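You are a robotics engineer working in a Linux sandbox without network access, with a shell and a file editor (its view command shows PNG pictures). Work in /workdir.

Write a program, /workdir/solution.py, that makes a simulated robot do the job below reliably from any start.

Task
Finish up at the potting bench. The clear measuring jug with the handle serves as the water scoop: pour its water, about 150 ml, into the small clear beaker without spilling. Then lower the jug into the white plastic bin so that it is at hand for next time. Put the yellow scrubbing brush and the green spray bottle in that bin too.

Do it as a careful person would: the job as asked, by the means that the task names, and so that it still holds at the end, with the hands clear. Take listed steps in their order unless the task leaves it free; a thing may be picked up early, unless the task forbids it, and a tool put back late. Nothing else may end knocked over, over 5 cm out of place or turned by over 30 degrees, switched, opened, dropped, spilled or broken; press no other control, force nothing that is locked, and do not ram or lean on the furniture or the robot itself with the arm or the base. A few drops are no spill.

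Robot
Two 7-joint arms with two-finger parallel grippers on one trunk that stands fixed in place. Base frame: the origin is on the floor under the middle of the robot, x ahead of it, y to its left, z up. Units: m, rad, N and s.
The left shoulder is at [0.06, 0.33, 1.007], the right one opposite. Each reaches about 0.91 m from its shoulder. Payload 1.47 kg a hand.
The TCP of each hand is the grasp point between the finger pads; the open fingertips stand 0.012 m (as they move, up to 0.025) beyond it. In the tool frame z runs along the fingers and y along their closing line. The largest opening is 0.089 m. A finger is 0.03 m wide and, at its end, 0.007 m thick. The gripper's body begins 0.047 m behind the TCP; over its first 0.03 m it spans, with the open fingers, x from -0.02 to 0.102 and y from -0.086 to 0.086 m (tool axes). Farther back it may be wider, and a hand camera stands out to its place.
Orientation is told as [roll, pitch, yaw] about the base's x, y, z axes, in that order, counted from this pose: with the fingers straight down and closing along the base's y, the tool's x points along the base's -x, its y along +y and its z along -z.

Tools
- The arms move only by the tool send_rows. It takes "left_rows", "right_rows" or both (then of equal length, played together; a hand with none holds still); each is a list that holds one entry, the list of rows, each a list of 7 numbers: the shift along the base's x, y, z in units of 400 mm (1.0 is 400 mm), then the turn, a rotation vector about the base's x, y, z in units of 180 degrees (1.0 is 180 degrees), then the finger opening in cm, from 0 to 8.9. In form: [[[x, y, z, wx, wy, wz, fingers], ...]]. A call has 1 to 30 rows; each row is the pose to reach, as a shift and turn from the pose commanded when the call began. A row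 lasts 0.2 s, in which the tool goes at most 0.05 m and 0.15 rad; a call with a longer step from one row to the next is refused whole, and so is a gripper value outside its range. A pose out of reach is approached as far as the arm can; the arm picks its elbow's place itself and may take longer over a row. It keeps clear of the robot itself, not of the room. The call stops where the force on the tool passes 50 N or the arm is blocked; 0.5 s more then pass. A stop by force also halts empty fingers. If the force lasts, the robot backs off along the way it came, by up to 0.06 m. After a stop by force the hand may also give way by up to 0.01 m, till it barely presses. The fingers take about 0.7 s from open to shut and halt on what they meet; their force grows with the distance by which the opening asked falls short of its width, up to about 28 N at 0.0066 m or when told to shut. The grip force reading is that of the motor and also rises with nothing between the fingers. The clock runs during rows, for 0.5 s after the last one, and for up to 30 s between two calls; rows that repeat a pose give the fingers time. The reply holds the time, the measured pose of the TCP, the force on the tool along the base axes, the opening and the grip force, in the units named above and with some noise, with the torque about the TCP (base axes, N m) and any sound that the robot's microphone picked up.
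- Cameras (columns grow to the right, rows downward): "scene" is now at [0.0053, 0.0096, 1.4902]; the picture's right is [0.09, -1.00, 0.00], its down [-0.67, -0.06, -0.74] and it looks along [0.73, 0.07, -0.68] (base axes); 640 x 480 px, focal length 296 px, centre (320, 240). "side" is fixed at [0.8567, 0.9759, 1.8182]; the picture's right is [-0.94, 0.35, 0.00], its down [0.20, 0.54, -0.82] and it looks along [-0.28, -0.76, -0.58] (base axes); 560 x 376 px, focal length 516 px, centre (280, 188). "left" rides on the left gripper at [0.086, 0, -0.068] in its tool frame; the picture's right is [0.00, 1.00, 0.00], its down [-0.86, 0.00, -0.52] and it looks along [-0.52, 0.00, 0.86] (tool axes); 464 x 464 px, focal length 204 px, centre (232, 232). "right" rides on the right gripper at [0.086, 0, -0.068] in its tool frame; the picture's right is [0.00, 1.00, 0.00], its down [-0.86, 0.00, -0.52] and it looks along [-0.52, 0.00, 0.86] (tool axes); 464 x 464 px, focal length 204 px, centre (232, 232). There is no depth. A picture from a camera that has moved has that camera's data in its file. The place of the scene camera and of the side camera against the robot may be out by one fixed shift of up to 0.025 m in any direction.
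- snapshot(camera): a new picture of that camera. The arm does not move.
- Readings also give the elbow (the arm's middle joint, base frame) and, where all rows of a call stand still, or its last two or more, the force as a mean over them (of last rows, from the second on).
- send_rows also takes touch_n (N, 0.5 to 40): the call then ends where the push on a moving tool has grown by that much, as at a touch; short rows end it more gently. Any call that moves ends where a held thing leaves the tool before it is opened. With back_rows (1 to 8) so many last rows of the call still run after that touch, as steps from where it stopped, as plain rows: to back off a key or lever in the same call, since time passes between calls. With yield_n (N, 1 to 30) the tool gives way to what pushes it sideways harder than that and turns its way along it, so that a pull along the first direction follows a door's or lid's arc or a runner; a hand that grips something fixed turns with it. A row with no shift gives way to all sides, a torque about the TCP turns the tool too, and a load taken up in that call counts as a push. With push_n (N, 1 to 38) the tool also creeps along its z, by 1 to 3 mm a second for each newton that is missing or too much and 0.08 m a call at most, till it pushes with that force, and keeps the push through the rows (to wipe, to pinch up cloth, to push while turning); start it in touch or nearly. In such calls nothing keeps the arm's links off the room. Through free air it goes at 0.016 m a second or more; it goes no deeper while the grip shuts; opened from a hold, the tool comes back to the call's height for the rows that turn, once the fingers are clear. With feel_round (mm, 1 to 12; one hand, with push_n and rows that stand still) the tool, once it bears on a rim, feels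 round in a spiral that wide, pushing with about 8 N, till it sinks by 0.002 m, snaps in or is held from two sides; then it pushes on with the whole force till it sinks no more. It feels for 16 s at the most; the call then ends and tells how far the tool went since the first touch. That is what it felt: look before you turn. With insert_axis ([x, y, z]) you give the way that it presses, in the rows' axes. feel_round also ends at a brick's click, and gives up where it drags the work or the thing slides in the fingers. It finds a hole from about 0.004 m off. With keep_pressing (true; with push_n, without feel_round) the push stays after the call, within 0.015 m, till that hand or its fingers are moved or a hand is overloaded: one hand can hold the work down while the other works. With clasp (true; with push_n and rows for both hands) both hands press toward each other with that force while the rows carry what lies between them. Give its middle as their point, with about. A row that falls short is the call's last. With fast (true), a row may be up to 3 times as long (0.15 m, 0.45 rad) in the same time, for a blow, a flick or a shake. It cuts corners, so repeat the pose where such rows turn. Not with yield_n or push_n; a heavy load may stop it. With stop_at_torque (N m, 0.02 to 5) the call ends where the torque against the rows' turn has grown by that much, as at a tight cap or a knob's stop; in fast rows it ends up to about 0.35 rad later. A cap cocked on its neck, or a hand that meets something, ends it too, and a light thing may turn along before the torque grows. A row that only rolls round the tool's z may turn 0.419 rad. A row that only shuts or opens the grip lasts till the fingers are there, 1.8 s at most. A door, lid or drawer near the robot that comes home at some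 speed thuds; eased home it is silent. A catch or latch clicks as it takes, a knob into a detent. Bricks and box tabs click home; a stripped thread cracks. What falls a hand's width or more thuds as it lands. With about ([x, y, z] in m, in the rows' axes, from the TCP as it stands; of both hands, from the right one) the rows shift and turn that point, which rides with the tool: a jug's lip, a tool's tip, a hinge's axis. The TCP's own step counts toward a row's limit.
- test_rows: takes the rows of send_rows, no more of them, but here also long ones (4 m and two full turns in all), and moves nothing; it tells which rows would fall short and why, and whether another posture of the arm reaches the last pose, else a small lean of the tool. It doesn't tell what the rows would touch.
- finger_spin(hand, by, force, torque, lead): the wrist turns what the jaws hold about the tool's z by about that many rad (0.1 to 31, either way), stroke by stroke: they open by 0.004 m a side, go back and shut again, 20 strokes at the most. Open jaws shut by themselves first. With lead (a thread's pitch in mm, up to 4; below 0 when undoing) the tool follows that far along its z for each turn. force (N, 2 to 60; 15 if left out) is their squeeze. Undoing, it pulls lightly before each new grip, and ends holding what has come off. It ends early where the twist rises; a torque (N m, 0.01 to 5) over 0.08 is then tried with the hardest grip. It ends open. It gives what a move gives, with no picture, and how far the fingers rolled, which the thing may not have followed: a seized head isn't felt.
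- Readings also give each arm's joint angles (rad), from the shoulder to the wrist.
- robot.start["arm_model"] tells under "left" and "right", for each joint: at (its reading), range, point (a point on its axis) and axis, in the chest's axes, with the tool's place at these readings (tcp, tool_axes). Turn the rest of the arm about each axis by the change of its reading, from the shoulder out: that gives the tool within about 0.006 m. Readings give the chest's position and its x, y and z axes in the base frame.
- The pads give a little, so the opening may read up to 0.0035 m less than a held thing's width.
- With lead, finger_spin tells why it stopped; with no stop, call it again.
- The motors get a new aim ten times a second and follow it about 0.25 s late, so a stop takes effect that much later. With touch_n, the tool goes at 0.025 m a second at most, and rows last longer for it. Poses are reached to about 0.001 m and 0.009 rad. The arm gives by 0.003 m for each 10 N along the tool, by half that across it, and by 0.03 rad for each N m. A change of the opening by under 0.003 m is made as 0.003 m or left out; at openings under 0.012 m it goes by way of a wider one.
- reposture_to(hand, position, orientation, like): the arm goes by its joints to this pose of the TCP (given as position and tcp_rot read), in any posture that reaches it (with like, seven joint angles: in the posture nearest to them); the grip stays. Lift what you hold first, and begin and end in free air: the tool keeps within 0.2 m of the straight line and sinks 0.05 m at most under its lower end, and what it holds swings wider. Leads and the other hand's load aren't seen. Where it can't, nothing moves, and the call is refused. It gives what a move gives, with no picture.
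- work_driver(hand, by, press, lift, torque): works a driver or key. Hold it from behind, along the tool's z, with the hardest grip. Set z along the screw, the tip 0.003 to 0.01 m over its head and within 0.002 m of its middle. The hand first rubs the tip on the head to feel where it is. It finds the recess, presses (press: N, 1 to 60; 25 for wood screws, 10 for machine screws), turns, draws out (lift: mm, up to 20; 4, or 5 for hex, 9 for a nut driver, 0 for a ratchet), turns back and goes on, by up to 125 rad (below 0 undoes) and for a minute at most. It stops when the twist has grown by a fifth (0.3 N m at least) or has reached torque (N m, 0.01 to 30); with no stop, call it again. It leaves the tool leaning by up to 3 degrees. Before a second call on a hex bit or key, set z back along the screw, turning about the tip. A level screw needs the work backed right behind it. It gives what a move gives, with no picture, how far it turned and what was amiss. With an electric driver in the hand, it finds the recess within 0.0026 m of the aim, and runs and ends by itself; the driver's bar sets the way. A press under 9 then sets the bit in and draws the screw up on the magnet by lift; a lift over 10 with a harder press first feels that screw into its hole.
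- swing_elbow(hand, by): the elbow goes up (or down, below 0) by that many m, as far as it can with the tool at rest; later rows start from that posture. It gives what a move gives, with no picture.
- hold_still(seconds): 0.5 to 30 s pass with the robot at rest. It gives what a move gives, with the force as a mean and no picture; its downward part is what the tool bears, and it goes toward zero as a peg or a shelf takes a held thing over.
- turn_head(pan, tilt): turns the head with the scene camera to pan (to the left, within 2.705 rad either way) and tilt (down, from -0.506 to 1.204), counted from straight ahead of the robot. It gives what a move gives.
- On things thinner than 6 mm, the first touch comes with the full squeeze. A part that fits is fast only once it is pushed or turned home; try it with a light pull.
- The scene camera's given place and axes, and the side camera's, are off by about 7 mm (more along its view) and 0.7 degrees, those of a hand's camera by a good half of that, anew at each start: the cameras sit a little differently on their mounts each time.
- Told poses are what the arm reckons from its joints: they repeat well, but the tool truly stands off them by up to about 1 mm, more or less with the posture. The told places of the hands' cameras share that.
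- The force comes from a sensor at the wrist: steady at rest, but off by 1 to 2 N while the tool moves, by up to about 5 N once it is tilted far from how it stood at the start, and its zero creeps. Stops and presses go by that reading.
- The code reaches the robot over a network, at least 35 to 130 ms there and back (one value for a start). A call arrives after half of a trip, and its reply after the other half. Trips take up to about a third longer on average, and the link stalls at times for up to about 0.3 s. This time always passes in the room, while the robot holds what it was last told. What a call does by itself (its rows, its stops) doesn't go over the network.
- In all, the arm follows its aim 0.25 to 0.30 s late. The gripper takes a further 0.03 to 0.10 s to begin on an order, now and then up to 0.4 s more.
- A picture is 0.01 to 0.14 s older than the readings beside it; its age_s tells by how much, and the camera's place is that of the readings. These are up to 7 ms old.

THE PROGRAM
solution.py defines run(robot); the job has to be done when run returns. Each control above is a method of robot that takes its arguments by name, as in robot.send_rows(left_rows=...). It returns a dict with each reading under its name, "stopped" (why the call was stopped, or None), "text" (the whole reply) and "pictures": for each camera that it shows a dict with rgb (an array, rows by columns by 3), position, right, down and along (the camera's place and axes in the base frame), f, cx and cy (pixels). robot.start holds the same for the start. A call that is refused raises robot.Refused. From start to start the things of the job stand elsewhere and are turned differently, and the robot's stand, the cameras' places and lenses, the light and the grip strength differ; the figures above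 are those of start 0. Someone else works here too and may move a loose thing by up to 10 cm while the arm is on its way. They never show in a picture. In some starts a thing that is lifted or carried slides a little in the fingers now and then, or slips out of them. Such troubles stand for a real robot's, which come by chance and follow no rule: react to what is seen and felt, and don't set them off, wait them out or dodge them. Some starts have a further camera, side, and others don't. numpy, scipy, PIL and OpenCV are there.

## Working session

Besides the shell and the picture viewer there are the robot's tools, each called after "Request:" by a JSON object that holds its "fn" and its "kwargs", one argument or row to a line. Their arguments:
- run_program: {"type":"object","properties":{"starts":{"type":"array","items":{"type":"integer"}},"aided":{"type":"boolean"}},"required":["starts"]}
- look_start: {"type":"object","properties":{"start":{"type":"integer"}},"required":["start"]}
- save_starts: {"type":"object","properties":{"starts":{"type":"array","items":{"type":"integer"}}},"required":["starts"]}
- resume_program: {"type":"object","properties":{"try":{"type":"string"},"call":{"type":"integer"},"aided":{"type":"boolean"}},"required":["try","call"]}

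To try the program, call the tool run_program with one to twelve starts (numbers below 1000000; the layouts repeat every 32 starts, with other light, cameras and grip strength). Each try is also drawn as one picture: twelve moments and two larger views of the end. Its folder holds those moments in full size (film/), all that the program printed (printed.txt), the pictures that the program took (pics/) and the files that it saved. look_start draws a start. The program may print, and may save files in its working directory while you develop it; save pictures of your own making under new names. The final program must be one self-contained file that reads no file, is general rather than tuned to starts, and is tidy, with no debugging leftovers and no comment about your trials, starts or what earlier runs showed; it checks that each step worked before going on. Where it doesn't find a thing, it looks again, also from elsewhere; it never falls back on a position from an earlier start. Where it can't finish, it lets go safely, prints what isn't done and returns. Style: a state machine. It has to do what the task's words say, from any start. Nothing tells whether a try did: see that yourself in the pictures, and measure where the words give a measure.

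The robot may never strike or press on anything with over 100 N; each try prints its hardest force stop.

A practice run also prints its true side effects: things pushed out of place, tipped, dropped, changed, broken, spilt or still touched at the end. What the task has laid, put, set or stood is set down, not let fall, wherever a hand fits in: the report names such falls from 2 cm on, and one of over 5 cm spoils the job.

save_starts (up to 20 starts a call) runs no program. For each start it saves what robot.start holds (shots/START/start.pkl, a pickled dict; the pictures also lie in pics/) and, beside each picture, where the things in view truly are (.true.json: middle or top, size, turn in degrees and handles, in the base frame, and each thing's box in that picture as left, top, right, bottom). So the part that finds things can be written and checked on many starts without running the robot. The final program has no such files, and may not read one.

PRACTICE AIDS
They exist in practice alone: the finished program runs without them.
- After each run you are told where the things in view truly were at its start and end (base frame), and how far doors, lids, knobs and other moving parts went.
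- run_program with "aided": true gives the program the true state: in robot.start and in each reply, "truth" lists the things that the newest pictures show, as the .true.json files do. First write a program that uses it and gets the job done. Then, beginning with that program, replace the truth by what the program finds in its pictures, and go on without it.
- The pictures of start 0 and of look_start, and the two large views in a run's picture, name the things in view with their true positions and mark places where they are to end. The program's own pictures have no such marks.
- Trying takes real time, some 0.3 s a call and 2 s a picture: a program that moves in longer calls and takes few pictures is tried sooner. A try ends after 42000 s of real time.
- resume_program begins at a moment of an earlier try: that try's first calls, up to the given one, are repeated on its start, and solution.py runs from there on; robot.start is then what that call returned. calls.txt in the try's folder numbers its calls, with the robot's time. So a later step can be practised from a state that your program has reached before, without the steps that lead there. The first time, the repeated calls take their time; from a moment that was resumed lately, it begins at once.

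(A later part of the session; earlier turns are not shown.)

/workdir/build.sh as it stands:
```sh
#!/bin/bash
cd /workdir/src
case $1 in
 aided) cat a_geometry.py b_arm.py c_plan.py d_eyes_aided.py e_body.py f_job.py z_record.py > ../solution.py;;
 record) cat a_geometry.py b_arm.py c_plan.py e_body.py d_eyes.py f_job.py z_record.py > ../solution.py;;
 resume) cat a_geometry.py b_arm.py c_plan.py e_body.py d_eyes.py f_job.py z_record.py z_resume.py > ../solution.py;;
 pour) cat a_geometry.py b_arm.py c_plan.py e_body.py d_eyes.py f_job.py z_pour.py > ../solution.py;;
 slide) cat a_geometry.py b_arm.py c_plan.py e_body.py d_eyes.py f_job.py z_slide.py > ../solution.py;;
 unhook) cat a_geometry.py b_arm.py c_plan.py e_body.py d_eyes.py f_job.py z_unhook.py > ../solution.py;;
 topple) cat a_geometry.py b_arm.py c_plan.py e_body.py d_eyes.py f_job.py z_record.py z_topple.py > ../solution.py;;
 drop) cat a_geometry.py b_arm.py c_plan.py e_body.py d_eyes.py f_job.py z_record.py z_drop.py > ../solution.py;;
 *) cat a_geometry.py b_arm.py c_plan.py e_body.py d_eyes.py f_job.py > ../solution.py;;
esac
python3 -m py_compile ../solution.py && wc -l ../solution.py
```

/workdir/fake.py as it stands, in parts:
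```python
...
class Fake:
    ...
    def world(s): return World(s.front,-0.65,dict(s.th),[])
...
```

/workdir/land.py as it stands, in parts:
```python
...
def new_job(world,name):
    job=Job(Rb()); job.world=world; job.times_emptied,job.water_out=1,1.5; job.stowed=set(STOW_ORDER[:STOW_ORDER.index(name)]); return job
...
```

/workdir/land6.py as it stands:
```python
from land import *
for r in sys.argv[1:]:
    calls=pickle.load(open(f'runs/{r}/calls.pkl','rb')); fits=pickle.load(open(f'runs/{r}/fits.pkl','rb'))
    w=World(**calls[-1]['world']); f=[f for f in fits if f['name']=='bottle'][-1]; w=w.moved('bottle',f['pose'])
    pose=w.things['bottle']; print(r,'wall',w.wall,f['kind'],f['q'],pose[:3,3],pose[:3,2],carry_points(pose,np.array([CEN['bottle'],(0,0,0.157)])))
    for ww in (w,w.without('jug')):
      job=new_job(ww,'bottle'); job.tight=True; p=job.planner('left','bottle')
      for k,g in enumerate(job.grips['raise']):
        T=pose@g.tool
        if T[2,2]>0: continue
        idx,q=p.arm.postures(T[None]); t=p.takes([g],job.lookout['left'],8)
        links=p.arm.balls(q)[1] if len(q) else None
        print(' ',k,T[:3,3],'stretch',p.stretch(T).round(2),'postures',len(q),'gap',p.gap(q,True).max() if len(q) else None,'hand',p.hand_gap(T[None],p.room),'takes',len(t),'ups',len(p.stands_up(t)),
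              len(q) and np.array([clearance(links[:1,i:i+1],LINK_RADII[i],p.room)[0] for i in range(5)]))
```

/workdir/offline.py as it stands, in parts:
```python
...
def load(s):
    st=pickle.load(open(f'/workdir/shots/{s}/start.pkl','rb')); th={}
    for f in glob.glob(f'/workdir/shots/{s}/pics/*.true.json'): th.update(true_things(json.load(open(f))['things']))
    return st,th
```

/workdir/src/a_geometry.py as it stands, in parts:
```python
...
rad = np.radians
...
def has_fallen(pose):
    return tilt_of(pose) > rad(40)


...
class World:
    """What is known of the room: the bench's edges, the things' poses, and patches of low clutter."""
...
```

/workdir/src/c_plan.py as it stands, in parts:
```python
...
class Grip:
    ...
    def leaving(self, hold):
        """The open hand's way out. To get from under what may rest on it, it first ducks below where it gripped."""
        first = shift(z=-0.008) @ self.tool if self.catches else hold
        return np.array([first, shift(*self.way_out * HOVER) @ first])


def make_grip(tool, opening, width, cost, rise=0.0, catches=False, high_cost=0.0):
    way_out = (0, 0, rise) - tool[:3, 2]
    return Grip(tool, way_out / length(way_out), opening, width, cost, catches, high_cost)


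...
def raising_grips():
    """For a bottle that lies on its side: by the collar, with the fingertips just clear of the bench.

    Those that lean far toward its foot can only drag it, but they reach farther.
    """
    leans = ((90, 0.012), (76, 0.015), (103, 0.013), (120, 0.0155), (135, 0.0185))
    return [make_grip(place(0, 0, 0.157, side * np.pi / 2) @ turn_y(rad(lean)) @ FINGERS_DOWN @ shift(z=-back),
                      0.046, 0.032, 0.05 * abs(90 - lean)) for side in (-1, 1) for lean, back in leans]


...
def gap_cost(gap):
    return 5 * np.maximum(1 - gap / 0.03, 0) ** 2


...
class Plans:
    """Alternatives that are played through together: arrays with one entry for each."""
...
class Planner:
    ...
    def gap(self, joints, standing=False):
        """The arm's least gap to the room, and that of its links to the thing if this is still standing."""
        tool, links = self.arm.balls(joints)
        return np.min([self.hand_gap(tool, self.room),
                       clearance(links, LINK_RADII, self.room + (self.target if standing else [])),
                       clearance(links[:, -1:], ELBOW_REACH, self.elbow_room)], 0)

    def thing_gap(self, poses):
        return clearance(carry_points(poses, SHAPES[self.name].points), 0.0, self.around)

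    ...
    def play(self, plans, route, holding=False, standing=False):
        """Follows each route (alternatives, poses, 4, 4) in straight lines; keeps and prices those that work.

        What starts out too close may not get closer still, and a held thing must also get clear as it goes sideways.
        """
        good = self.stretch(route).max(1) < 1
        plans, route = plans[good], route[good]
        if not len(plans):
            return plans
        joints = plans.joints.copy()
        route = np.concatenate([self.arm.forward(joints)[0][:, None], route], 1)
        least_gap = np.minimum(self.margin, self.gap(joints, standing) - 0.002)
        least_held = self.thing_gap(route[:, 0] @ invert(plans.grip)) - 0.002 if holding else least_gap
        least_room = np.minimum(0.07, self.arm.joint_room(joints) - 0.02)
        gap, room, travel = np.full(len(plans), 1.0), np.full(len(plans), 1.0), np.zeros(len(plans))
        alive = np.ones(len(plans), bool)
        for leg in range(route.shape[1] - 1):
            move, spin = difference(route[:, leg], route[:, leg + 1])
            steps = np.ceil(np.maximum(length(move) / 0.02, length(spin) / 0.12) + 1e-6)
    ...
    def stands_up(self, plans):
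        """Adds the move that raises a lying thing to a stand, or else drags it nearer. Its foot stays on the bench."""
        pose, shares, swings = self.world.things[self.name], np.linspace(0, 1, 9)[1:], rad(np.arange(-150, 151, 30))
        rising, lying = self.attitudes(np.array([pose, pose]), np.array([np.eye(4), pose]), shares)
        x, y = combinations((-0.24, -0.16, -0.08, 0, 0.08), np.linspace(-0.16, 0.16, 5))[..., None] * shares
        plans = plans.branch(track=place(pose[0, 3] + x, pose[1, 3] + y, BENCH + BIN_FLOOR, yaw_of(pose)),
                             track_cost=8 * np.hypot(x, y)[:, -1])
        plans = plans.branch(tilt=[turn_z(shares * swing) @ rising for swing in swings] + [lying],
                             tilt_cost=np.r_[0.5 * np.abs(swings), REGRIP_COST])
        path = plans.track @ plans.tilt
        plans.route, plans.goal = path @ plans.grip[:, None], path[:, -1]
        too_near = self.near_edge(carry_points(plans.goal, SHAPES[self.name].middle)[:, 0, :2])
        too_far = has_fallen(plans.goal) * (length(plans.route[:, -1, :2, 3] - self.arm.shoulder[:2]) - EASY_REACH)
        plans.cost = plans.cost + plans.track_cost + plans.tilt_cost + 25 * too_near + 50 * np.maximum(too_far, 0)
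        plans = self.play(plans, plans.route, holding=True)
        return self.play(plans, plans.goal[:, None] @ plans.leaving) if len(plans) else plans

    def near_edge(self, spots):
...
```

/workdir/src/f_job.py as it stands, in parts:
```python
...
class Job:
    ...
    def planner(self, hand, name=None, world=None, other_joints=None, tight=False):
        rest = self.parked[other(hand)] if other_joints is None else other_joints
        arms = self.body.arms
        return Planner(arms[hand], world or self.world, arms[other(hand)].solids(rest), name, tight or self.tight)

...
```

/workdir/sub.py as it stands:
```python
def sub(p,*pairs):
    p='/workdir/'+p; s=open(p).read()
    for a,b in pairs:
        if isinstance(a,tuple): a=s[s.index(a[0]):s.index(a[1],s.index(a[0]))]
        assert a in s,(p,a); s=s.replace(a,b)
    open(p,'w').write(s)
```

View /workdir/v/a.png

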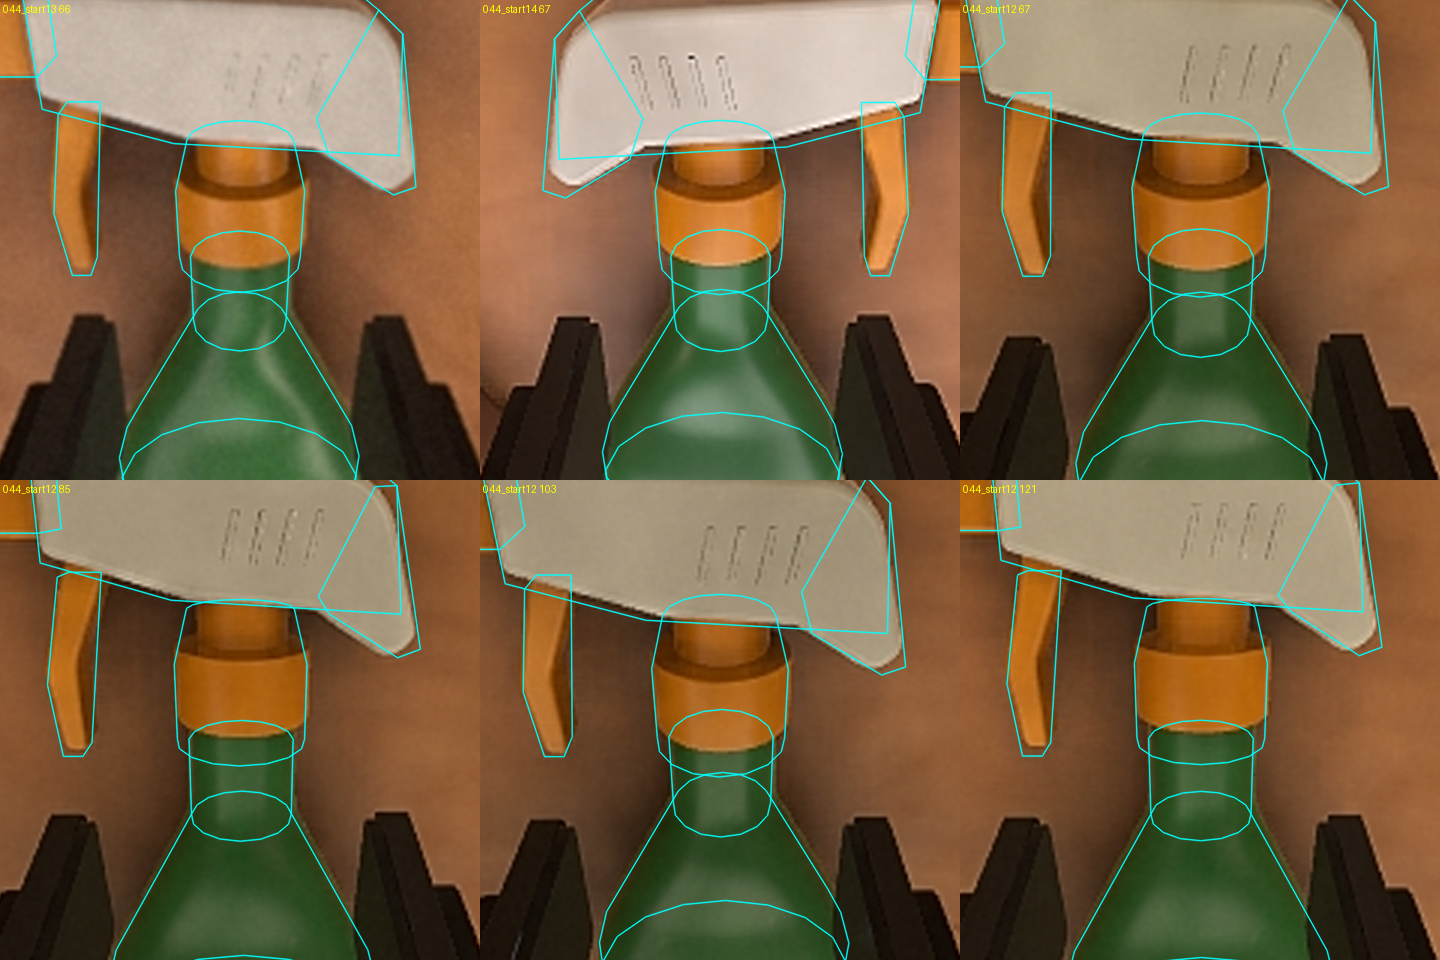

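```bash
cd /workdir; export OMP_NUM_THREADS=1; sed -i 's/place(0, 0, 0.157, side/place(0, 0, 0.153, side/' src/c_plan.py; python land6.py 044_start19 044_start26
cat > /tmp/su.py <<'EOF'
import sys; sys.path.insert(0,'/workdir')
from land import *
calls=pickle.load(open('runs/044_start13/calls.pkl','rb'))
for i,c in enumerate(calls):
    if 'let_go' in c['tags'] and 'let_go' not in calls[i-1]['tags']:
        e=c['errand']; w=World(**c['world']); job=new_job(w,'bottle'); h=e['hand']; q=np.array(c['reply'][h+'_joint angles'])
        g=make_grip(e['grip'],0.046,0.032,0)
        for t in (False,True):
            p=job.planner(h,'bottle',tight=t); ways=p.stands_up(Plans(cost=np.zeros(1),choice=np.zeros(1,int),joints=q[None],grip=e['hold'][None],leaving=g.leaving(e['hold'])[None]))
            print(i,t,len(ways),len(ways) and has_fallen(ways.goal).sum(),p.gap(q[None]),p.thing_gap(w.things['bottle'][None]),q)
EOF
python /tmp/su.py
```

```text
044_start19 wall 0.9420000000000002 anywhere 0.566313607783162 [0.718 0.489 0.932] [ 0.901  0.424 -0.089] [[0.816 0.544 0.922]
 [0.859 0.556 0.918]]
  0 [0.856 0.555 0.93 ] stretch 2.56 postures 0 gap None hand [0.006] takes 0 ups 0 0
  1 [0.86  0.557 0.933] stretch 3.25 postures 0 gap None hand [0.007] takes 0 ups 0 0
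  2 [0.854 0.554 0.931] stretch 1.93 postures 0 gap None hand [0.007] takes 0 ups 0 0
  3 [0.85  0.552 0.932] stretch 1.15 postures 0 gap None hand [0.007] takes 0 ups 0 0
  4 [0.845 0.549 0.933] stretch 0.57 postures 7 gap 0.0069311084 hand [0.007] takes 2 ups 9 [0.054 0.06  0.041 0.044 0.06 ]
  0 [0.856 0.555 0.93 ] stretch 2.56 postures 0 gap None hand [0.006] takes 0 ups 0 0
  1 [0.86  0.557 0.933] stretch 3.25 postures 0 gap None hand [0.007] takes 0 ups 0 0
  2 [0.854 0.554 0.931] stretch 1.93 postures 0 gap None hand [0.007] takes 0 ups 0 0
  3 [0.85  0.552 0.932] stretch 1.15 postures 0 gap None hand [0.007] takes 0 ups 0 0
  4 [0.845 0.549 0.933] stretch 0.57 postures 7 gap 0.0069311084 hand [0.007] takes 7 ups 45 [0.054 0.06  0.041 0.044 0.06 ]
044_start26 wall 0.9460000000000002 anywhere 0.5517849343302924 [0.747 0.095 0.936] [ 0.792  0.603 -0.093] [[0.831 0.169 0.926]
 [0.871 0.19  0.922]]
  0 [0.869 0.188 0.934] stretch 2.5 postures 0 gap None hand [0.01] takes 0 ups 0 0
  1 [0.872 0.19  0.936] stretch 2.98 postures 0 gap None hand [-0.005] takes 0 ups 0 0
  2 [0.867 0.186 0.935] stretch 2.06 postures 0 gap None hand [0.01] takes 0 ups 0 0
  3 [0.863 0.183 0.936] stretch 1.53 postures 0 gap None hand [0.01] takes 0 ups 0 0
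  4 [0.859 0.18  0.936] stretch 1.12 postures 0 gap None hand [0.01] takes 0 ups 0 0
  0 [0.869 0.188 0.934] stretch 2.5 postures 0 gap None hand [0.01] takes 0 ups 0 0
  1 [0.872 0.19  0.936] stretch 2.98 postures 0 gap None hand [-0.005] takes 0 ups 0 0
  2 [0.867 0.186 0.935] stretch 2.06 postures 0 gap None hand [0.01] takes 0 ups 0 0
  3 [0.863 0.183 0.936] stretch 1.53 postures 0 gap None hand [0.01] takes 0 ups 0 0
  4 [0.859 0.18  0.936] stretch 1.12 postures 0 gap None hand [0.01] takes 0 ups 0 0
```

```bash
cd /workdir; export OMP_NUM_THREADS=1; 
cat > /tmp/su.py <<'EOF'
import sys; sys.path.insert(0,'/workdir')
from land import *
calls=pickle.load(open('runs/044_start13/calls.pkl','rb'))
for i,c in enumerate(calls):
    if 'stand_up' in c['tags'] and 'stand_up' not in calls[i-1]['tags']:
        e=c['errand']; w=World(**c['world']); job=new_job(w,'bottle'); h=e['hand']; q=np.array(calls[i-2]['reply'][h+'_joint angles'])
        g=make_grip(e['grip'],0.046,0.032,0); print(w.things['bottle'][:3,3],'goal',e['goal'][:3,3],has_fallen(e['goal']))
        for t in (False,True):
            p=job.planner(h,'bottle',tight=t); ways=p.stands_up(Plans(cost=np.zeros(1),choice=np.zeros(1,int),joints=q[None],grip=e['hold'][None],leaving=g.leaving(e['hold'])[None]))
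            f=has_fallen(ways.goal)
            print(i,t,'raises',(~f).sum(),ways.cost[~f].min(initial=99),'drags',f.sum(),ways.cost[f].min(initial=99),p.gap(q[None]),p.thing_gap(w.things['bottle'][None]),q)
EOF
python /tmp/su.py
```

```text
[0.608 0.255 0.932] goal [0.528 0.175 0.936] True
41 False raises 0 99.0 drags 3 18.400672041164235 [0.006] [-0.016] [-0.637  0.812  0.963  1.316 -0.777  1.258  1.133]
41 True raises 0 99.0 drags 3 18.400672041164235 [0.006] [-0.016] [-0.637  0.812  0.963  1.316 -0.777  1.258  1.133]
[0.527 0.174 0.93 ] goal [0.527 0.174 0.935] True
89 False raises 0 99.0 drags 1 15.900020129466498 [0.005] [-0.001] [-0.087  0.417  0.155  1.602  0.035  1.147  0.831]
89 True raises 0 99.0 drags 1 15.900020129466498 [0.005] [-0.001] [-0.087  0.417  0.155  1.602  0.035  1.147  0.831]
[0.529 0.175 0.931] goal [0.529 0.175 0.936] True
116 False raises 0 99.0 drags 2 15.651381092259413 [0.005] [-0.001] [ 0.005  0.302  0.108  1.798 -0.141  0.923  0.991]
116 True raises 0 99.0 drags 2 15.651381092259413 [0.005] [-0.001] [ 0.005  0.302  0.108  1.798 -0.141  0.923  0.991]
[0.531 0.174 0.933] goal [0.611 0.174 0.904] False
143 False raises 1 8.782954273030034 drags 1 16.350957607115838 [0.006] [-0.003] [-0.091  0.433  0.159  1.571  0.021  1.183  0.874]
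143 True raises 2 8.782954273030034 drags 1 16.350957607115838 [0.006] [-0.003] [-0.091  0.433  0.159  1.571  0.021  1.183  0.874]
```

```bash
cd /workdir; export OMP_NUM_THREADS=1; python - <<'EOF'
from sub import sub
sub('src/c_plan.py',
('''        plans = self.play(plans, plans.route, holding=True)
        return self.play(plans, plans.goal[:, None] @ plans.leaving) if len(plans) else plans
''','''        plans.cost += gap_cost(self.thing_gap(plans.goal))
        plans = plans[(plans.track_cost > 0) | ~has_fallen(plans.goal)]
        plans = self.play(plans, plans.route, holding=True)
        return self.play(plans, plans.goal[:, None] @ plans.leaving) if len(plans) else plans
'''),
('''        pose, shares, swings = self.world.things[self.name], np.linspace(0, 1, 9)[1:], rad(np.arange(-150, 151, 30))
''','''        if not len(plans):
            return plans
        pose, shares, swings = self.world.things[self.name], np.linspace(0, 1, 9)[1:], rad(np.arange(-150, 151, 30))
'''))
EOF
timeout 560 python land5.py 120 0 | tail -40; ./build.sh topple
```

```text
0 front 0.34 drag l4 17.3 [0.84 0.15]>[0.68 0.31] foot [0.53 0.24] sw 0 | raise l2 2.9 [0.68 0.31]>[0.53 0.16] foot [0.53 0.16] sw 0 2s
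3 front 0.29 drag l3 15.2 [0.75 0.26]>[0.67 0.26] foot [0.57 0.14] sw 0 | raise l0 2.1 [0.67 0.26]>[0.57 0.14] foot [0.57 0.14] sw -30 2s
4 front 0.39 drag l4 17.9 [0.89 0.19]>[0.65 0.35] foot [0.51 0.41] sw 0 | raise l0 2.3 [0.65 0.35]>[0.59 0.41] foot [0.59 0.41] sw -30 2s
7 front 0.34 drag l4 18.9 [0.85 0.26]>[0.61 0.18] foot [0.51 0.06] sw 0 | raise l0 2.4 [0.61 0.18]>[0.59 0.14] foot [0.59 0.14] sw -30 2s
11 front 0.34 drag l3 16.6 [0.85 0.26]>[0.61 0.26] foot [0.46 0.29] sw 0 | raise l0 2.6 [0.61 0.26]>[0.54 0.37] foot [0.54 0.37] sw -30 2s
12 front 0.39 none 0s
13 front 0.39 none 0s
15 front 0.35 none 0s
16 front 0.30 drag l3 14.9 [0.75 0.32]>[0.67 0.32] foot [0.59 0.19] sw 0 | raise l0 2.7 [0.67 0.32]>[0.59 0.27] foot [0.59 0.27] sw -30 2s
21 front 0.35 drag l3 16.2 [0.84 0.37]>[0.68 0.37] foot [0.53 0.31] sw 0 | raise l2 3.7 [0.68 0.37]>[0.53 0.31] foot [0.53 0.31] sw 30 2s
25 front 0.34 drag l3 14.6 [ 0.64 -0.  ]>[ 0.56 -0.  ] foot [0.57 0.16] sw 0 | raise l0 1.1 [ 0.56 -0.  ]>[0.57 0.16] foot [0.57 0.16] sw 0 2s
27 front 0.24 drag l3 14.9 [0.75 0.33]>[0.67 0.33] foot [0.55 0.23] sw 0 | raise l0 2.7 [0.67 0.33]>[0.55 0.31] foot [0.55 0.31] sw 0 2s
28 front 0.33 drag l3 17.3 [0.83 0.31]>[0.67 0.39] foot [0.52 0.44] sw 0 | raise l2 2.6 [0.67 0.39]>[0.52 0.44] foot [0.52 0.44] sw -30 1s
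29 front 0.35 none 0s
34 front 0.39 none 0s
40 front 0.35 drag l3 15.8 [0.77 0.22]>[0.61 0.22] foot [0.47 0.14] sw 0 | raise l0 3.6 [0.61 0.22]>[0.55 0.14] foot [0.55 0.14] sw 30 2s
42 front 0.34 none 0s
52 front 0.34 none 0s
57 front 0.34 drag l3 16.6 [0.85 0.39]>[0.61 0.39] foot [0.47 0.33] sw 0 | raise l0 2.8 [0.61 0.39]>[0.55 0.41] foot [0.55 0.41] sw 30 2s
61 front 0.33 drag l3 15.8 [0.77 0.32]>[0.61 0.32] foot [0.52 0.2 ] sw 0 | raise l0 2.1 [0.61 0.32]>[0.6 0.2] foot [0.6 0.2] sw -30 2s
62 front 0.35 drag l3 15.5 [0.76 0.3 ]>[0.68 0.3 ] foot [0.6  0.16] sw 0 | raise l0 3.3 [0.68 0.3 ]>[0.52 0.08] foot [0.52 0.08] sw 0 2s
69 front 0.34 drag l3 15.3 [0.76 0.24]>[0.68 0.32] foot [0.57 0.21] sw 0 | raise l0 2.8 [0.68 0.32]>[0.65 0.13] foot [0.65 0.13] sw 0 2s
71 front 0.39 drag l4 19.9 [0.85 0.24]>[0.69 0.32] foot [0.58 0.2 ] sw 0 | raise l2 3.7 [0.69 0.32]>[0.66 0.28] foot [0.66 0.28] sw -30 1s
73 front 0.34 drag l3 15.8 [0.76 0.1 ]>[0.6 0.1] foot [0.49 0.21] sw 0 | raise l0 2.3 [0.6 0.1]>[0.57 0.21] foot [0.57 0.21] sw -30 2s
74 front 0.34 drag l3 15.9 [0.83 0.4 ]>[0.67 0.32] foot [0.52 0.28] sw 0 | raise l2 2.9 [0.67 0.32]>[0.52 0.28] foot [0.52 0.28] sw 30 2s
77 front 0.35 drag l3 18.0 [0.79 0.16]>[0.71 0.32] foot [0.58 0.41] sw 0 | raise l2 2.2 [0.71 0.32]>[0.58 0.41] foot [0.58 0.41] sw 0 1s
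85 front 0.38 drag l4 17.4 [0.87 0.33]>[0.63 0.33] foot [0.51 0.23] sw 0 | raise l0 1.9 [0.63 0.33]>[0.59 0.23] foot [0.59 0.23] sw 0 2s
90 front 0.39 drag l4 19.1 [0.87 0.28]>[0.71 0.36] foot [0.59 0.25] sw 0 | raise l2 2.1 [0.71 0.36]>[0.59 0.25] foot [0.59 0.25] sw 0 1s
91 front 0.34 drag l3 14.6 [0.73 0.33]>[0.65 0.33] foot [0.58 0.19] sw 0 | raise l0 2.1 [0.65 0.33]>[0.66 0.27] foot [0.66 0.27] sw 0 2s
95 front 0.34 drag l3 14.9 [0.75 0.37]>[0.67 0.37] foot [0.6  0.23] sw 0 | raise l0 1.5 [0.67 0.37]>[0.6  0.23] foot [0.6  0.23] sw -30 2s
99 front 0.33 drag l2 14.0 [0.48 0.08]>[0.48 0.16] foot [0.63 0.22] sw 0 | raise l0 2.4 [0.48 0.16]>[0.63 0.22] foot [0.63 0.22] sw 60 1s
100 front 0.29 drag l3 14.6 [0.57 0.04]>[0.57 0.12] foot [0.63 0.26] sw 0 | raise l0 1.3 [0.57 0.12]>[0.63 0.26] foot [0.63 0.26] sw 30 2s
105 front 0.29 drag r3 16.2 [0.68 0.09]>[0.52 0.09] foot [ 0.46 -0.06] sw 0 | raise l1 2.8 [0.52 0.09]>[0.54 0.02] foot [0.54 0.02] sw -30 2s
106 front 0.34 drag l4 17.4 [0.86 0.09]>[0.62 0.09] foot [0.46 0.13] sw 0 | raise l0 3.0 [0.62 0.09]>[0.54 0.13] foot [0.54 0.13] sw 30 2s
107 front 0.34 drag l4 18.6 [0.8  0.05]>[0.64 0.21] foot [0.49 0.17] sw 0 | raise l0 3.3 [0.64 0.21]>[0.57 0.09] foot [0.57 0.09] sw 30 2s
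116 front 0.39 none 0s
Counter({(True, 1): 84, (True, 2): 28, (False, 1): 8})
2165 ../solution.py
```

Request:
{"fn": "run_program", "kwargs": {
  "starts": [12,14,19,13,41,59,44,33],
  "aided": true
}}

```text
start 12: the program ran to its end; ended at 135 s after 71 calls; force stops 0; side effects: none; picture: runs/045_start12/film.png
truly, at the start (base frame, m): measuring jug middle [0.449, 0.365, 0.972], turned -116.0 degrees; lab beaker middle [0.407, -0.083, 0.947], turned 23.0 degrees; linen basket middle [0.722, -0.293, 0.95], turned 64.0 degrees; bench brush middle [0.391, -0.26, 0.942], turned -106.0 degrees; plant mister middle [0.654, 0.239, 1.012], turned -70.0 degrees; plant mister trigger middle [0.644, 0.268, 1.08], turned to -0.0 degrees (shut 0.0, open 20.0)
truly, at the end (base frame, m): measuring jug middle [0.449, 0.365, 0.972], turned -116.0 degrees; lab beaker middle [0.407, -0.083, 0.947], turned 23.0 degrees; linen basket middle [0.722, -0.293, 0.95], turned 64.0 degrees; bench brush middle [0.391, -0.26, 0.942], turned -106.0 degrees; plant mister middle [0.641, -0.2, 1.016], turned -122.0 degrees; plant mister trigger middle [0.657, -0.174, 1.084], turned to -0.0 degrees (shut 0.0, open 20.0)
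truly, parts that move: plant mister trigger turns from 0 (shut) to 20 (open) degrees: -0 at the start, -0 to -0 on the way, -0 at the end
errand left [] tight False [[0.653, 0.235, 0.9], [0.653, 0.235, 1.057]] 11.9
Trouble in take: pushed over for practice.
errand left [] tight False [[0.653, 0.235, 0.9], [0.653, 0.235, 1.057]] 60.9
Not done: the water is not poured into the beaker (skipped for practice).
Not done: the jug is not in the bin (skipped for practice).
Not done: the brush is not in the bin (skipped for practice).

start 14: the program ran to its end; ended at 316 s after 183 calls; force stops 0; side effects: none; picture: runs/045_start14/film.png
truly, at the start (base frame, m): measuring jug middle [0.473, 0.249, 0.972], turned -148.0 degrees; lab beaker middle [0.42, 0.073, 0.947], turned 29.0 degrees; linen basket middle [0.716, -0.147, 0.95], turned -164.0 degrees; bench brush middle [0.394, -0.24, 0.942], turned 106.0 degrees; plant mister middle [0.68, 0.379, 1.012], turned 73.0 degrees
truly, at the end (base frame, m): measuring jug middle [0.473, 0.249, 0.972], turned -148.0 degrees; lab beaker middle [0.42, 0.073, 0.947], turned 29.0 degrees; linen basket middle [0.716, -0.147, 0.95], turned -164.0 degrees; bench brush middle [0.394, -0.24, 0.942], turned 106.0 degrees; plant mister middle [0.832, 0.384, 0.922], turned 67.0 degrees
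truly, parts that move: plant mister trigger turns from 0 (shut) to 20 (open) degrees: -0 at the start, -0 to -0 on the way, -0 at the end
errand left [] tight False [[0.685, 0.39, 0.9], [0.685, 0.39, 1.057]] 11.1
Trouble in take: pushed over for practice.
errand left [9] tight True [[0.737, 0.44, 0.93], [0.881, 0.378, 0.919]] 53.4
Trouble in approach: the spray bottle has been moved.
errand left [9] tight True [[0.736, 0.44, 0.93], [0.88, 0.377, 0.919]] 81.8
Trouble in approach: the spray bottle has been moved.
errand left [9] tight True [[0.736, 0.44, 0.93], [0.88, 0.378, 0.919]] 111.3
Trouble in approach: the spray bottle has been moved.
errand left [9] tight True [[0.735, 0.439, 0.93], [0.879, 0.377, 0.919]] 141.4
Trouble in approach: the spray bottle has been moved.
errand left [9] tight True [[0.737, 0.44, 0.931], [0.881, 0.378, 0.919]] 171.7
Trouble in approach: the spray bottle has been moved.
errand left [9] tight True [[0.737, 0.44, 0.93], [0.881, 0.378, 0.919]] 201.3
Trouble in approach: the spray bottle has been moved.
errand left [8] tight True [[0.735, 0.441, 0.929], [0.878, 0.376, 0.923]] 229.1
Trouble in approach: the spray bottle has been moved.
errand left [9] tight True [[0.735, 0.44, 0.933], [0.879, 0.378, 0.92]] 257.3
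Trouble in approach: the spray bottle has been moved.
errand left [9] tight False [[0.736, 0.439, 0.93], [0.88, 0.377, 0.919]] 286.2
Trouble in approach: the spray bottle has been moved.
Not done: the water is not poured into the beaker (skipped for practice).
Not done: the jug is not in the bin (skipped for practice).
Not done: the brush is not in the bin (skipped for practice).
Not done: the spray bottle is not in the bin (no hand could take it there).

start 19: the program ran to its end; ended at 310 s after 173 calls; force stops 0; side effects: none; picture: runs/045_start19/film.png
truly, at the start (base frame, m): measuring jug middle [0.449, 0.356, 0.972], turned -87.0 degrees; lab beaker middle [0.48, 0.165, 0.947], turned 56.0 degrees; linen basket middle [0.713, 0.064, 0.95], turned 175.0 degrees; bench brush middle [0.448, -0.376, 0.942], turned -32.0 degrees; plant mister middle [0.694, 0.384, 1.012], turned -44.0 degrees
truly, at the end (base frame, m): measuring jug middle [0.449, 0.356, 0.972], turned -87.0 degrees; lab beaker middle [0.48, 0.165, 0.947], turned 56.0 degrees; linen basket middle [0.713, 0.064, 0.95], turned 175.0 degrees; bench brush middle [0.448, -0.376, 0.942], turned -32.0 degrees; plant mister middle [0.666, 0.176, 1.016], turned 176.0 degrees; plant mister trigger middle [0.696, 0.173, 1.084], turned to -0.0 degrees (shut 0.0, open 20.0)
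truly, parts that move: plant mister trigger turns from 0 (shut) to 20 (open) degrees: -0 at the start, -0 to -0 on the way, -0 at the end
errand left [] tight False [[0.701, 0.382, 0.9], [0.701, 0.382, 1.057]] 11.0
Trouble in take: pushed over for practice.
errand left [4] tight False [[0.702, 0.476, 0.934], [0.824, 0.574, 0.919]] 55.6
errand left [2] tight False [[0.621, 0.319, 0.938], [0.744, 0.415, 0.92]] 103.1
errand left [0] tight True [[0.544, 0.317, 0.932], [0.665, 0.417, 0.918]] 152.1
Trouble in take: the left hand was stopped: stopped in row 13 (left hand): the force on the tool changed by as much as was asked; the commanded pose now lies on the row's line, as far along as the tool got.
errand left [0] tight True [[0.544, 0.315, 0.932], [0.663, 0.417, 0.918]] 185.2
errand left [] tight False [[0.625, 0.384, 0.904], [0.625, 0.384, 1.061]] 242.8
Not done: the water is not poured into the beaker (skipped for practice).
Not done: the jug is not in the bin (skipped for practice).
Not done: the brush is not in the bin (skipped for practice).

start 13: the program ran to its end; ended at 134 s after 72 calls; force stops 0; side effects: none; picture: runs/045_start13/film.png
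truly, at the start (base frame, m): measuring jug middle [0.429, 0.185, 0.972], turned -171.0 degrees; lab beaker middle [0.382, 0.053, 0.947], turned 80.0 degrees; linen basket middle [0.698, -0.072, 0.95], turned 92.0 degrees; bench brush middle [0.408, -0.329, 0.942], turned -175.0 degrees; plant mister middle [0.599, 0.173, 1.012], turned -33.0 degrees; plant mister trigger middle [0.573, 0.189, 1.08], turned to -0.0 degrees (shut 0.0, open 20.0)
truly, at the end (base frame, m): measuring jug middle [0.429, 0.185, 0.972], turned -171.0 degrees; lab beaker middle [0.382, 0.053, 0.947], turned 80.0 degrees; linen basket middle [0.698, -0.072, 0.95], turned 92.0 degrees; bench brush middle [0.408, -0.329, 0.942], turned -175.0 degrees; plant mister middle [0.589, -0.131, 1.016], turned -93.0 degrees; plant mister trigger middle [0.591, -0.1, 1.084], turned to -0.0 degrees (shut 0.0, open 20.0)
truly, parts that move: plant mister trigger turns from 0 (shut) to 20 (open) degrees: -0 at the start, -0 to -0 on the way, -0 at the end
errand right [] tight False [[0.607, 0.17, 0.9], [0.607, 0.17, 1.057]] 11.0
Trouble in take: pushed over for practice.
errand left [] tight False [[0.607, 0.169, 0.9], [0.607, 0.169, 1.057]] 54.9
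Not done: the water is not poured into the beaker (skipped for practice).
Not done: the jug is not in the bin (skipped for practice).
Not done: the brush is not in the bin (skipped for practice).

start 41: the program ran to its end; ended at 90 s after 46 calls; force stops 0; side effects: none; picture: runs/045_start41/film.png
truly, at the start (base frame, m): measuring jug middle [0.421, 0.25, 0.972], turned 86.0 degrees; lab beaker middle [0.38, -0.079, 0.947], turned 119.0 degrees; linen basket middle [0.664, -0.195, 0.95], turned -93.0 degrees; bench brush middle [0.563, -0.421, 0.942], turned 174.0 degrees; plant mister middle [0.636, 0.216, 1.012], turned 116.0 degrees; plant mister trigger middle [0.649, 0.189, 1.08], turned to -0.0 degrees (shut 0.0, open 20.0)
truly, at the end (base frame, m): measuring jug middle [0.421, 0.25, 0.972], turned 86.0 degrees; lab beaker middle [0.38, -0.079, 0.947], turned 119.0 degrees; linen basket middle [0.664, -0.195, 0.95], turned -93.0 degrees; bench brush middle [0.563, -0.421, 0.942], turned 174.0 degrees; plant mister middle [0.786, 0.275, 0.922], turned 138.0 degrees
truly, parts that move: plant mister trigger turns from 0 (shut) to 20 (open) degrees: -0 at the start, -0 to -0 on the way, -0 at the end
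errand left [] tight False [[0.631, 0.223, 0.9], [0.631, 0.223, 1.057]] 13.7
Trouble in take: pushed over for practice.
errand left [9] tight False [[0.703, 0.195, 0.939], [0.809, 0.31, 0.924]] 59.6
Trouble in approach: the spray bottle has been moved.
Not done: the water is not poured into the beaker (skipped for practice).
Not done: the jug is not in the bin (skipped for practice).
Not done: the brush is not in the bin (skipped for practice).
Not done: the spray bottle is not in the bin (no hand could take it there).

start 59: the program ran to its end; ended at 217 s after 122 calls; force stops 0; side effects: none; picture: runs/045_start59/film.png
truly, at the start (base frame, m): measuring jug middle [0.425, 0.182, 0.972], turned 58.0 degrees; lab beaker middle [0.414, -0.034, 0.947], turned 151.0 degrees; linen basket middle [0.748, -0.229, 0.95], turned -14.0 degrees; bench brush middle [0.453, -0.215, 0.942], turned -12.0 degrees; plant mister middle [0.588, 0.271, 1.012], turned -115.0 degrees; plant mister trigger middle [0.6, 0.299, 1.08], turned to -0.0 degrees (shut 0.0, open 20.0)
truly, at the end (base frame, m): measuring jug middle [0.425, 0.182, 0.972], turned 58.0 degrees; lab beaker middle [0.414, -0.034, 0.947], turned 151.0 degrees; linen basket middle [0.748, -0.229, 0.95], turned -14.0 degrees; bench brush middle [0.453, -0.215, 0.942], turned -12.0 degrees; plant mister middle [0.71, -0.101, 1.016], turned -165.0 degrees
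truly, parts that move: plant mister trigger turns from 0 (shut) to 20 (open) degrees: -0 at the start, -0 to -0 on the way, -0 at the end
errand left [] tight False [[0.586, 0.265, 0.9], [0.586, 0.265, 1.057]] 11.2
Trouble in take: pushed over for practice.
errand left [3] tight False [[0.674, 0.28, 0.938], [0.799, 0.186, 0.92]] 54.5
Trouble in stand_up: the left hand was stopped: stopped in row 9 (left hand): the held thing left the tool; the commanded pose is now the measured one.
errand left [2] tight False [[0.56, 0.33, 0.938], [0.697, 0.256, 0.92]] 99.2
errand left [] tight False [[0.56, 0.406, 0.904], [0.56, 0.406, 1.061]] 147.8
Not done: the water is not poured into the beaker (skipped for practice).
Not done: the jug is not in the bin (skipped for practice).
Not done: the brush is not in the bin (skipped for practice).

start 44: the program ran to its end; ended at 402 s after 213 calls; force stops 0; side effects: none; picture: runs/045_start44/film.png
truly, at the start (base frame, m): measuring jug middle [0.449, 0.365, 0.972], turned -116.0 degrees; lab beaker middle [0.407, -0.083, 0.947], turned 23.0 degrees; linen basket middle [0.722, -0.293, 0.95], turned 64.0 degrees; bench brush middle [0.391, -0.26, 0.942], turned -106.0 degrees; plant mister middle [0.654, 0.239, 1.012], turned -70.0 degrees; plant mister trigger middle [0.644, 0.268, 1.08], turned to -0.0 degrees (shut 0.0, open 20.0)
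truly, at the end (base frame, m): measuring jug middle [0.449, 0.365, 0.972], turned -116.0 degrees; lab beaker middle [0.407, -0.083, 0.947], turned 23.0 degrees; linen basket middle [0.722, -0.293, 0.95], turned 64.0 degrees; bench brush middle [0.391, -0.26, 0.942], turned -106.0 degrees; plant mister middle [0.702, -0.212, 1.016], turned -19.0 degrees; plant mister trigger middle [0.672, -0.202, 1.084], turned to -0.0 degrees (shut 0.0, open 20.0)
truly, parts that move: plant mister trigger turns from 0 (shut) to 20 (open) degrees: -0 at the start, -0 to -0 on the way, -0 at the end
errand left [] tight False [[0.663, 0.227, 0.9], [0.663, 0.227, 1.057]] 11.9
Trouble in take: pushed over for practice.
errand left [4] tight False [[0.716, 0.301, 0.941], [0.871, 0.284, 0.925]] 62.1
errand left [2] tight False [[0.482, 0.145, 0.944], [0.636, 0.127, 0.924]] 116.6
errand left [] tight False [[0.484, 0.221, 0.904], [0.484, 0.221, 1.061]] 184.2
errand right [] tight False [[0.494, 0.187, 0.9], [0.494, 0.187, 1.057]] 255.6
errand right [] tight False [[0.549, 0.143, 0.9], [0.549, 0.143, 1.057]] 322.4
Not done: the water is not poured into the beaker (skipped for practice).
Not done: the jug is not in the bin (skipped for practice).
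Not done: the brush is not in the bin (skipped for practice).

start 33: the program ran to its end; ended at 52 s after 29 calls; force stops 0; side effects: none; picture: runs/045_start33/film.png
truly, at the start (base frame, m): measuring jug middle [0.522, 0.221, 0.972], turned -42.0 degrees; lab beaker middle [0.47, -0.031, 0.947], turned -121.0 degrees; linen basket middle [0.751, -0.135, 0.95], turned -94.0 degrees; bench brush middle [0.607, -0.435, 0.942], turned -10.0 degrees; plant mister middle [0.775, 0.194, 1.012], turned -126.0 degrees
truly, at the end (base frame, m): measuring jug middle [0.522, 0.221, 0.972], turned -42.0 degrees; lab beaker middle [0.47, -0.031, 0.947], turned -121.0 degrees; linen basket middle [0.751, -0.137, 0.95], turned -94.0 degrees; bench brush middle [0.607, -0.435, 0.942], turned -10.0 degrees; plant mister middle [0.871, 0.097, 0.922], turned -109.0 degrees
truly, parts that move: plant mister trigger turns from 0 (shut) to 20 (open) degrees: -0 at the start, -0 to -0 on the way, -0 at the end
errand left [] tight False [[0.777, 0.187, 0.9], [0.777, 0.187, 1.057]] 11.2
Trouble in take: pushed over for practice.
Not done: the water is not poured into the beaker (skipped for practice).
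Not done: the jug is not in the bin (skipped for practice).
Not done: the brush is not in the bin (skipped for practice).
Not done: the spray bottle is not in the bin (no hand could take it there).
```

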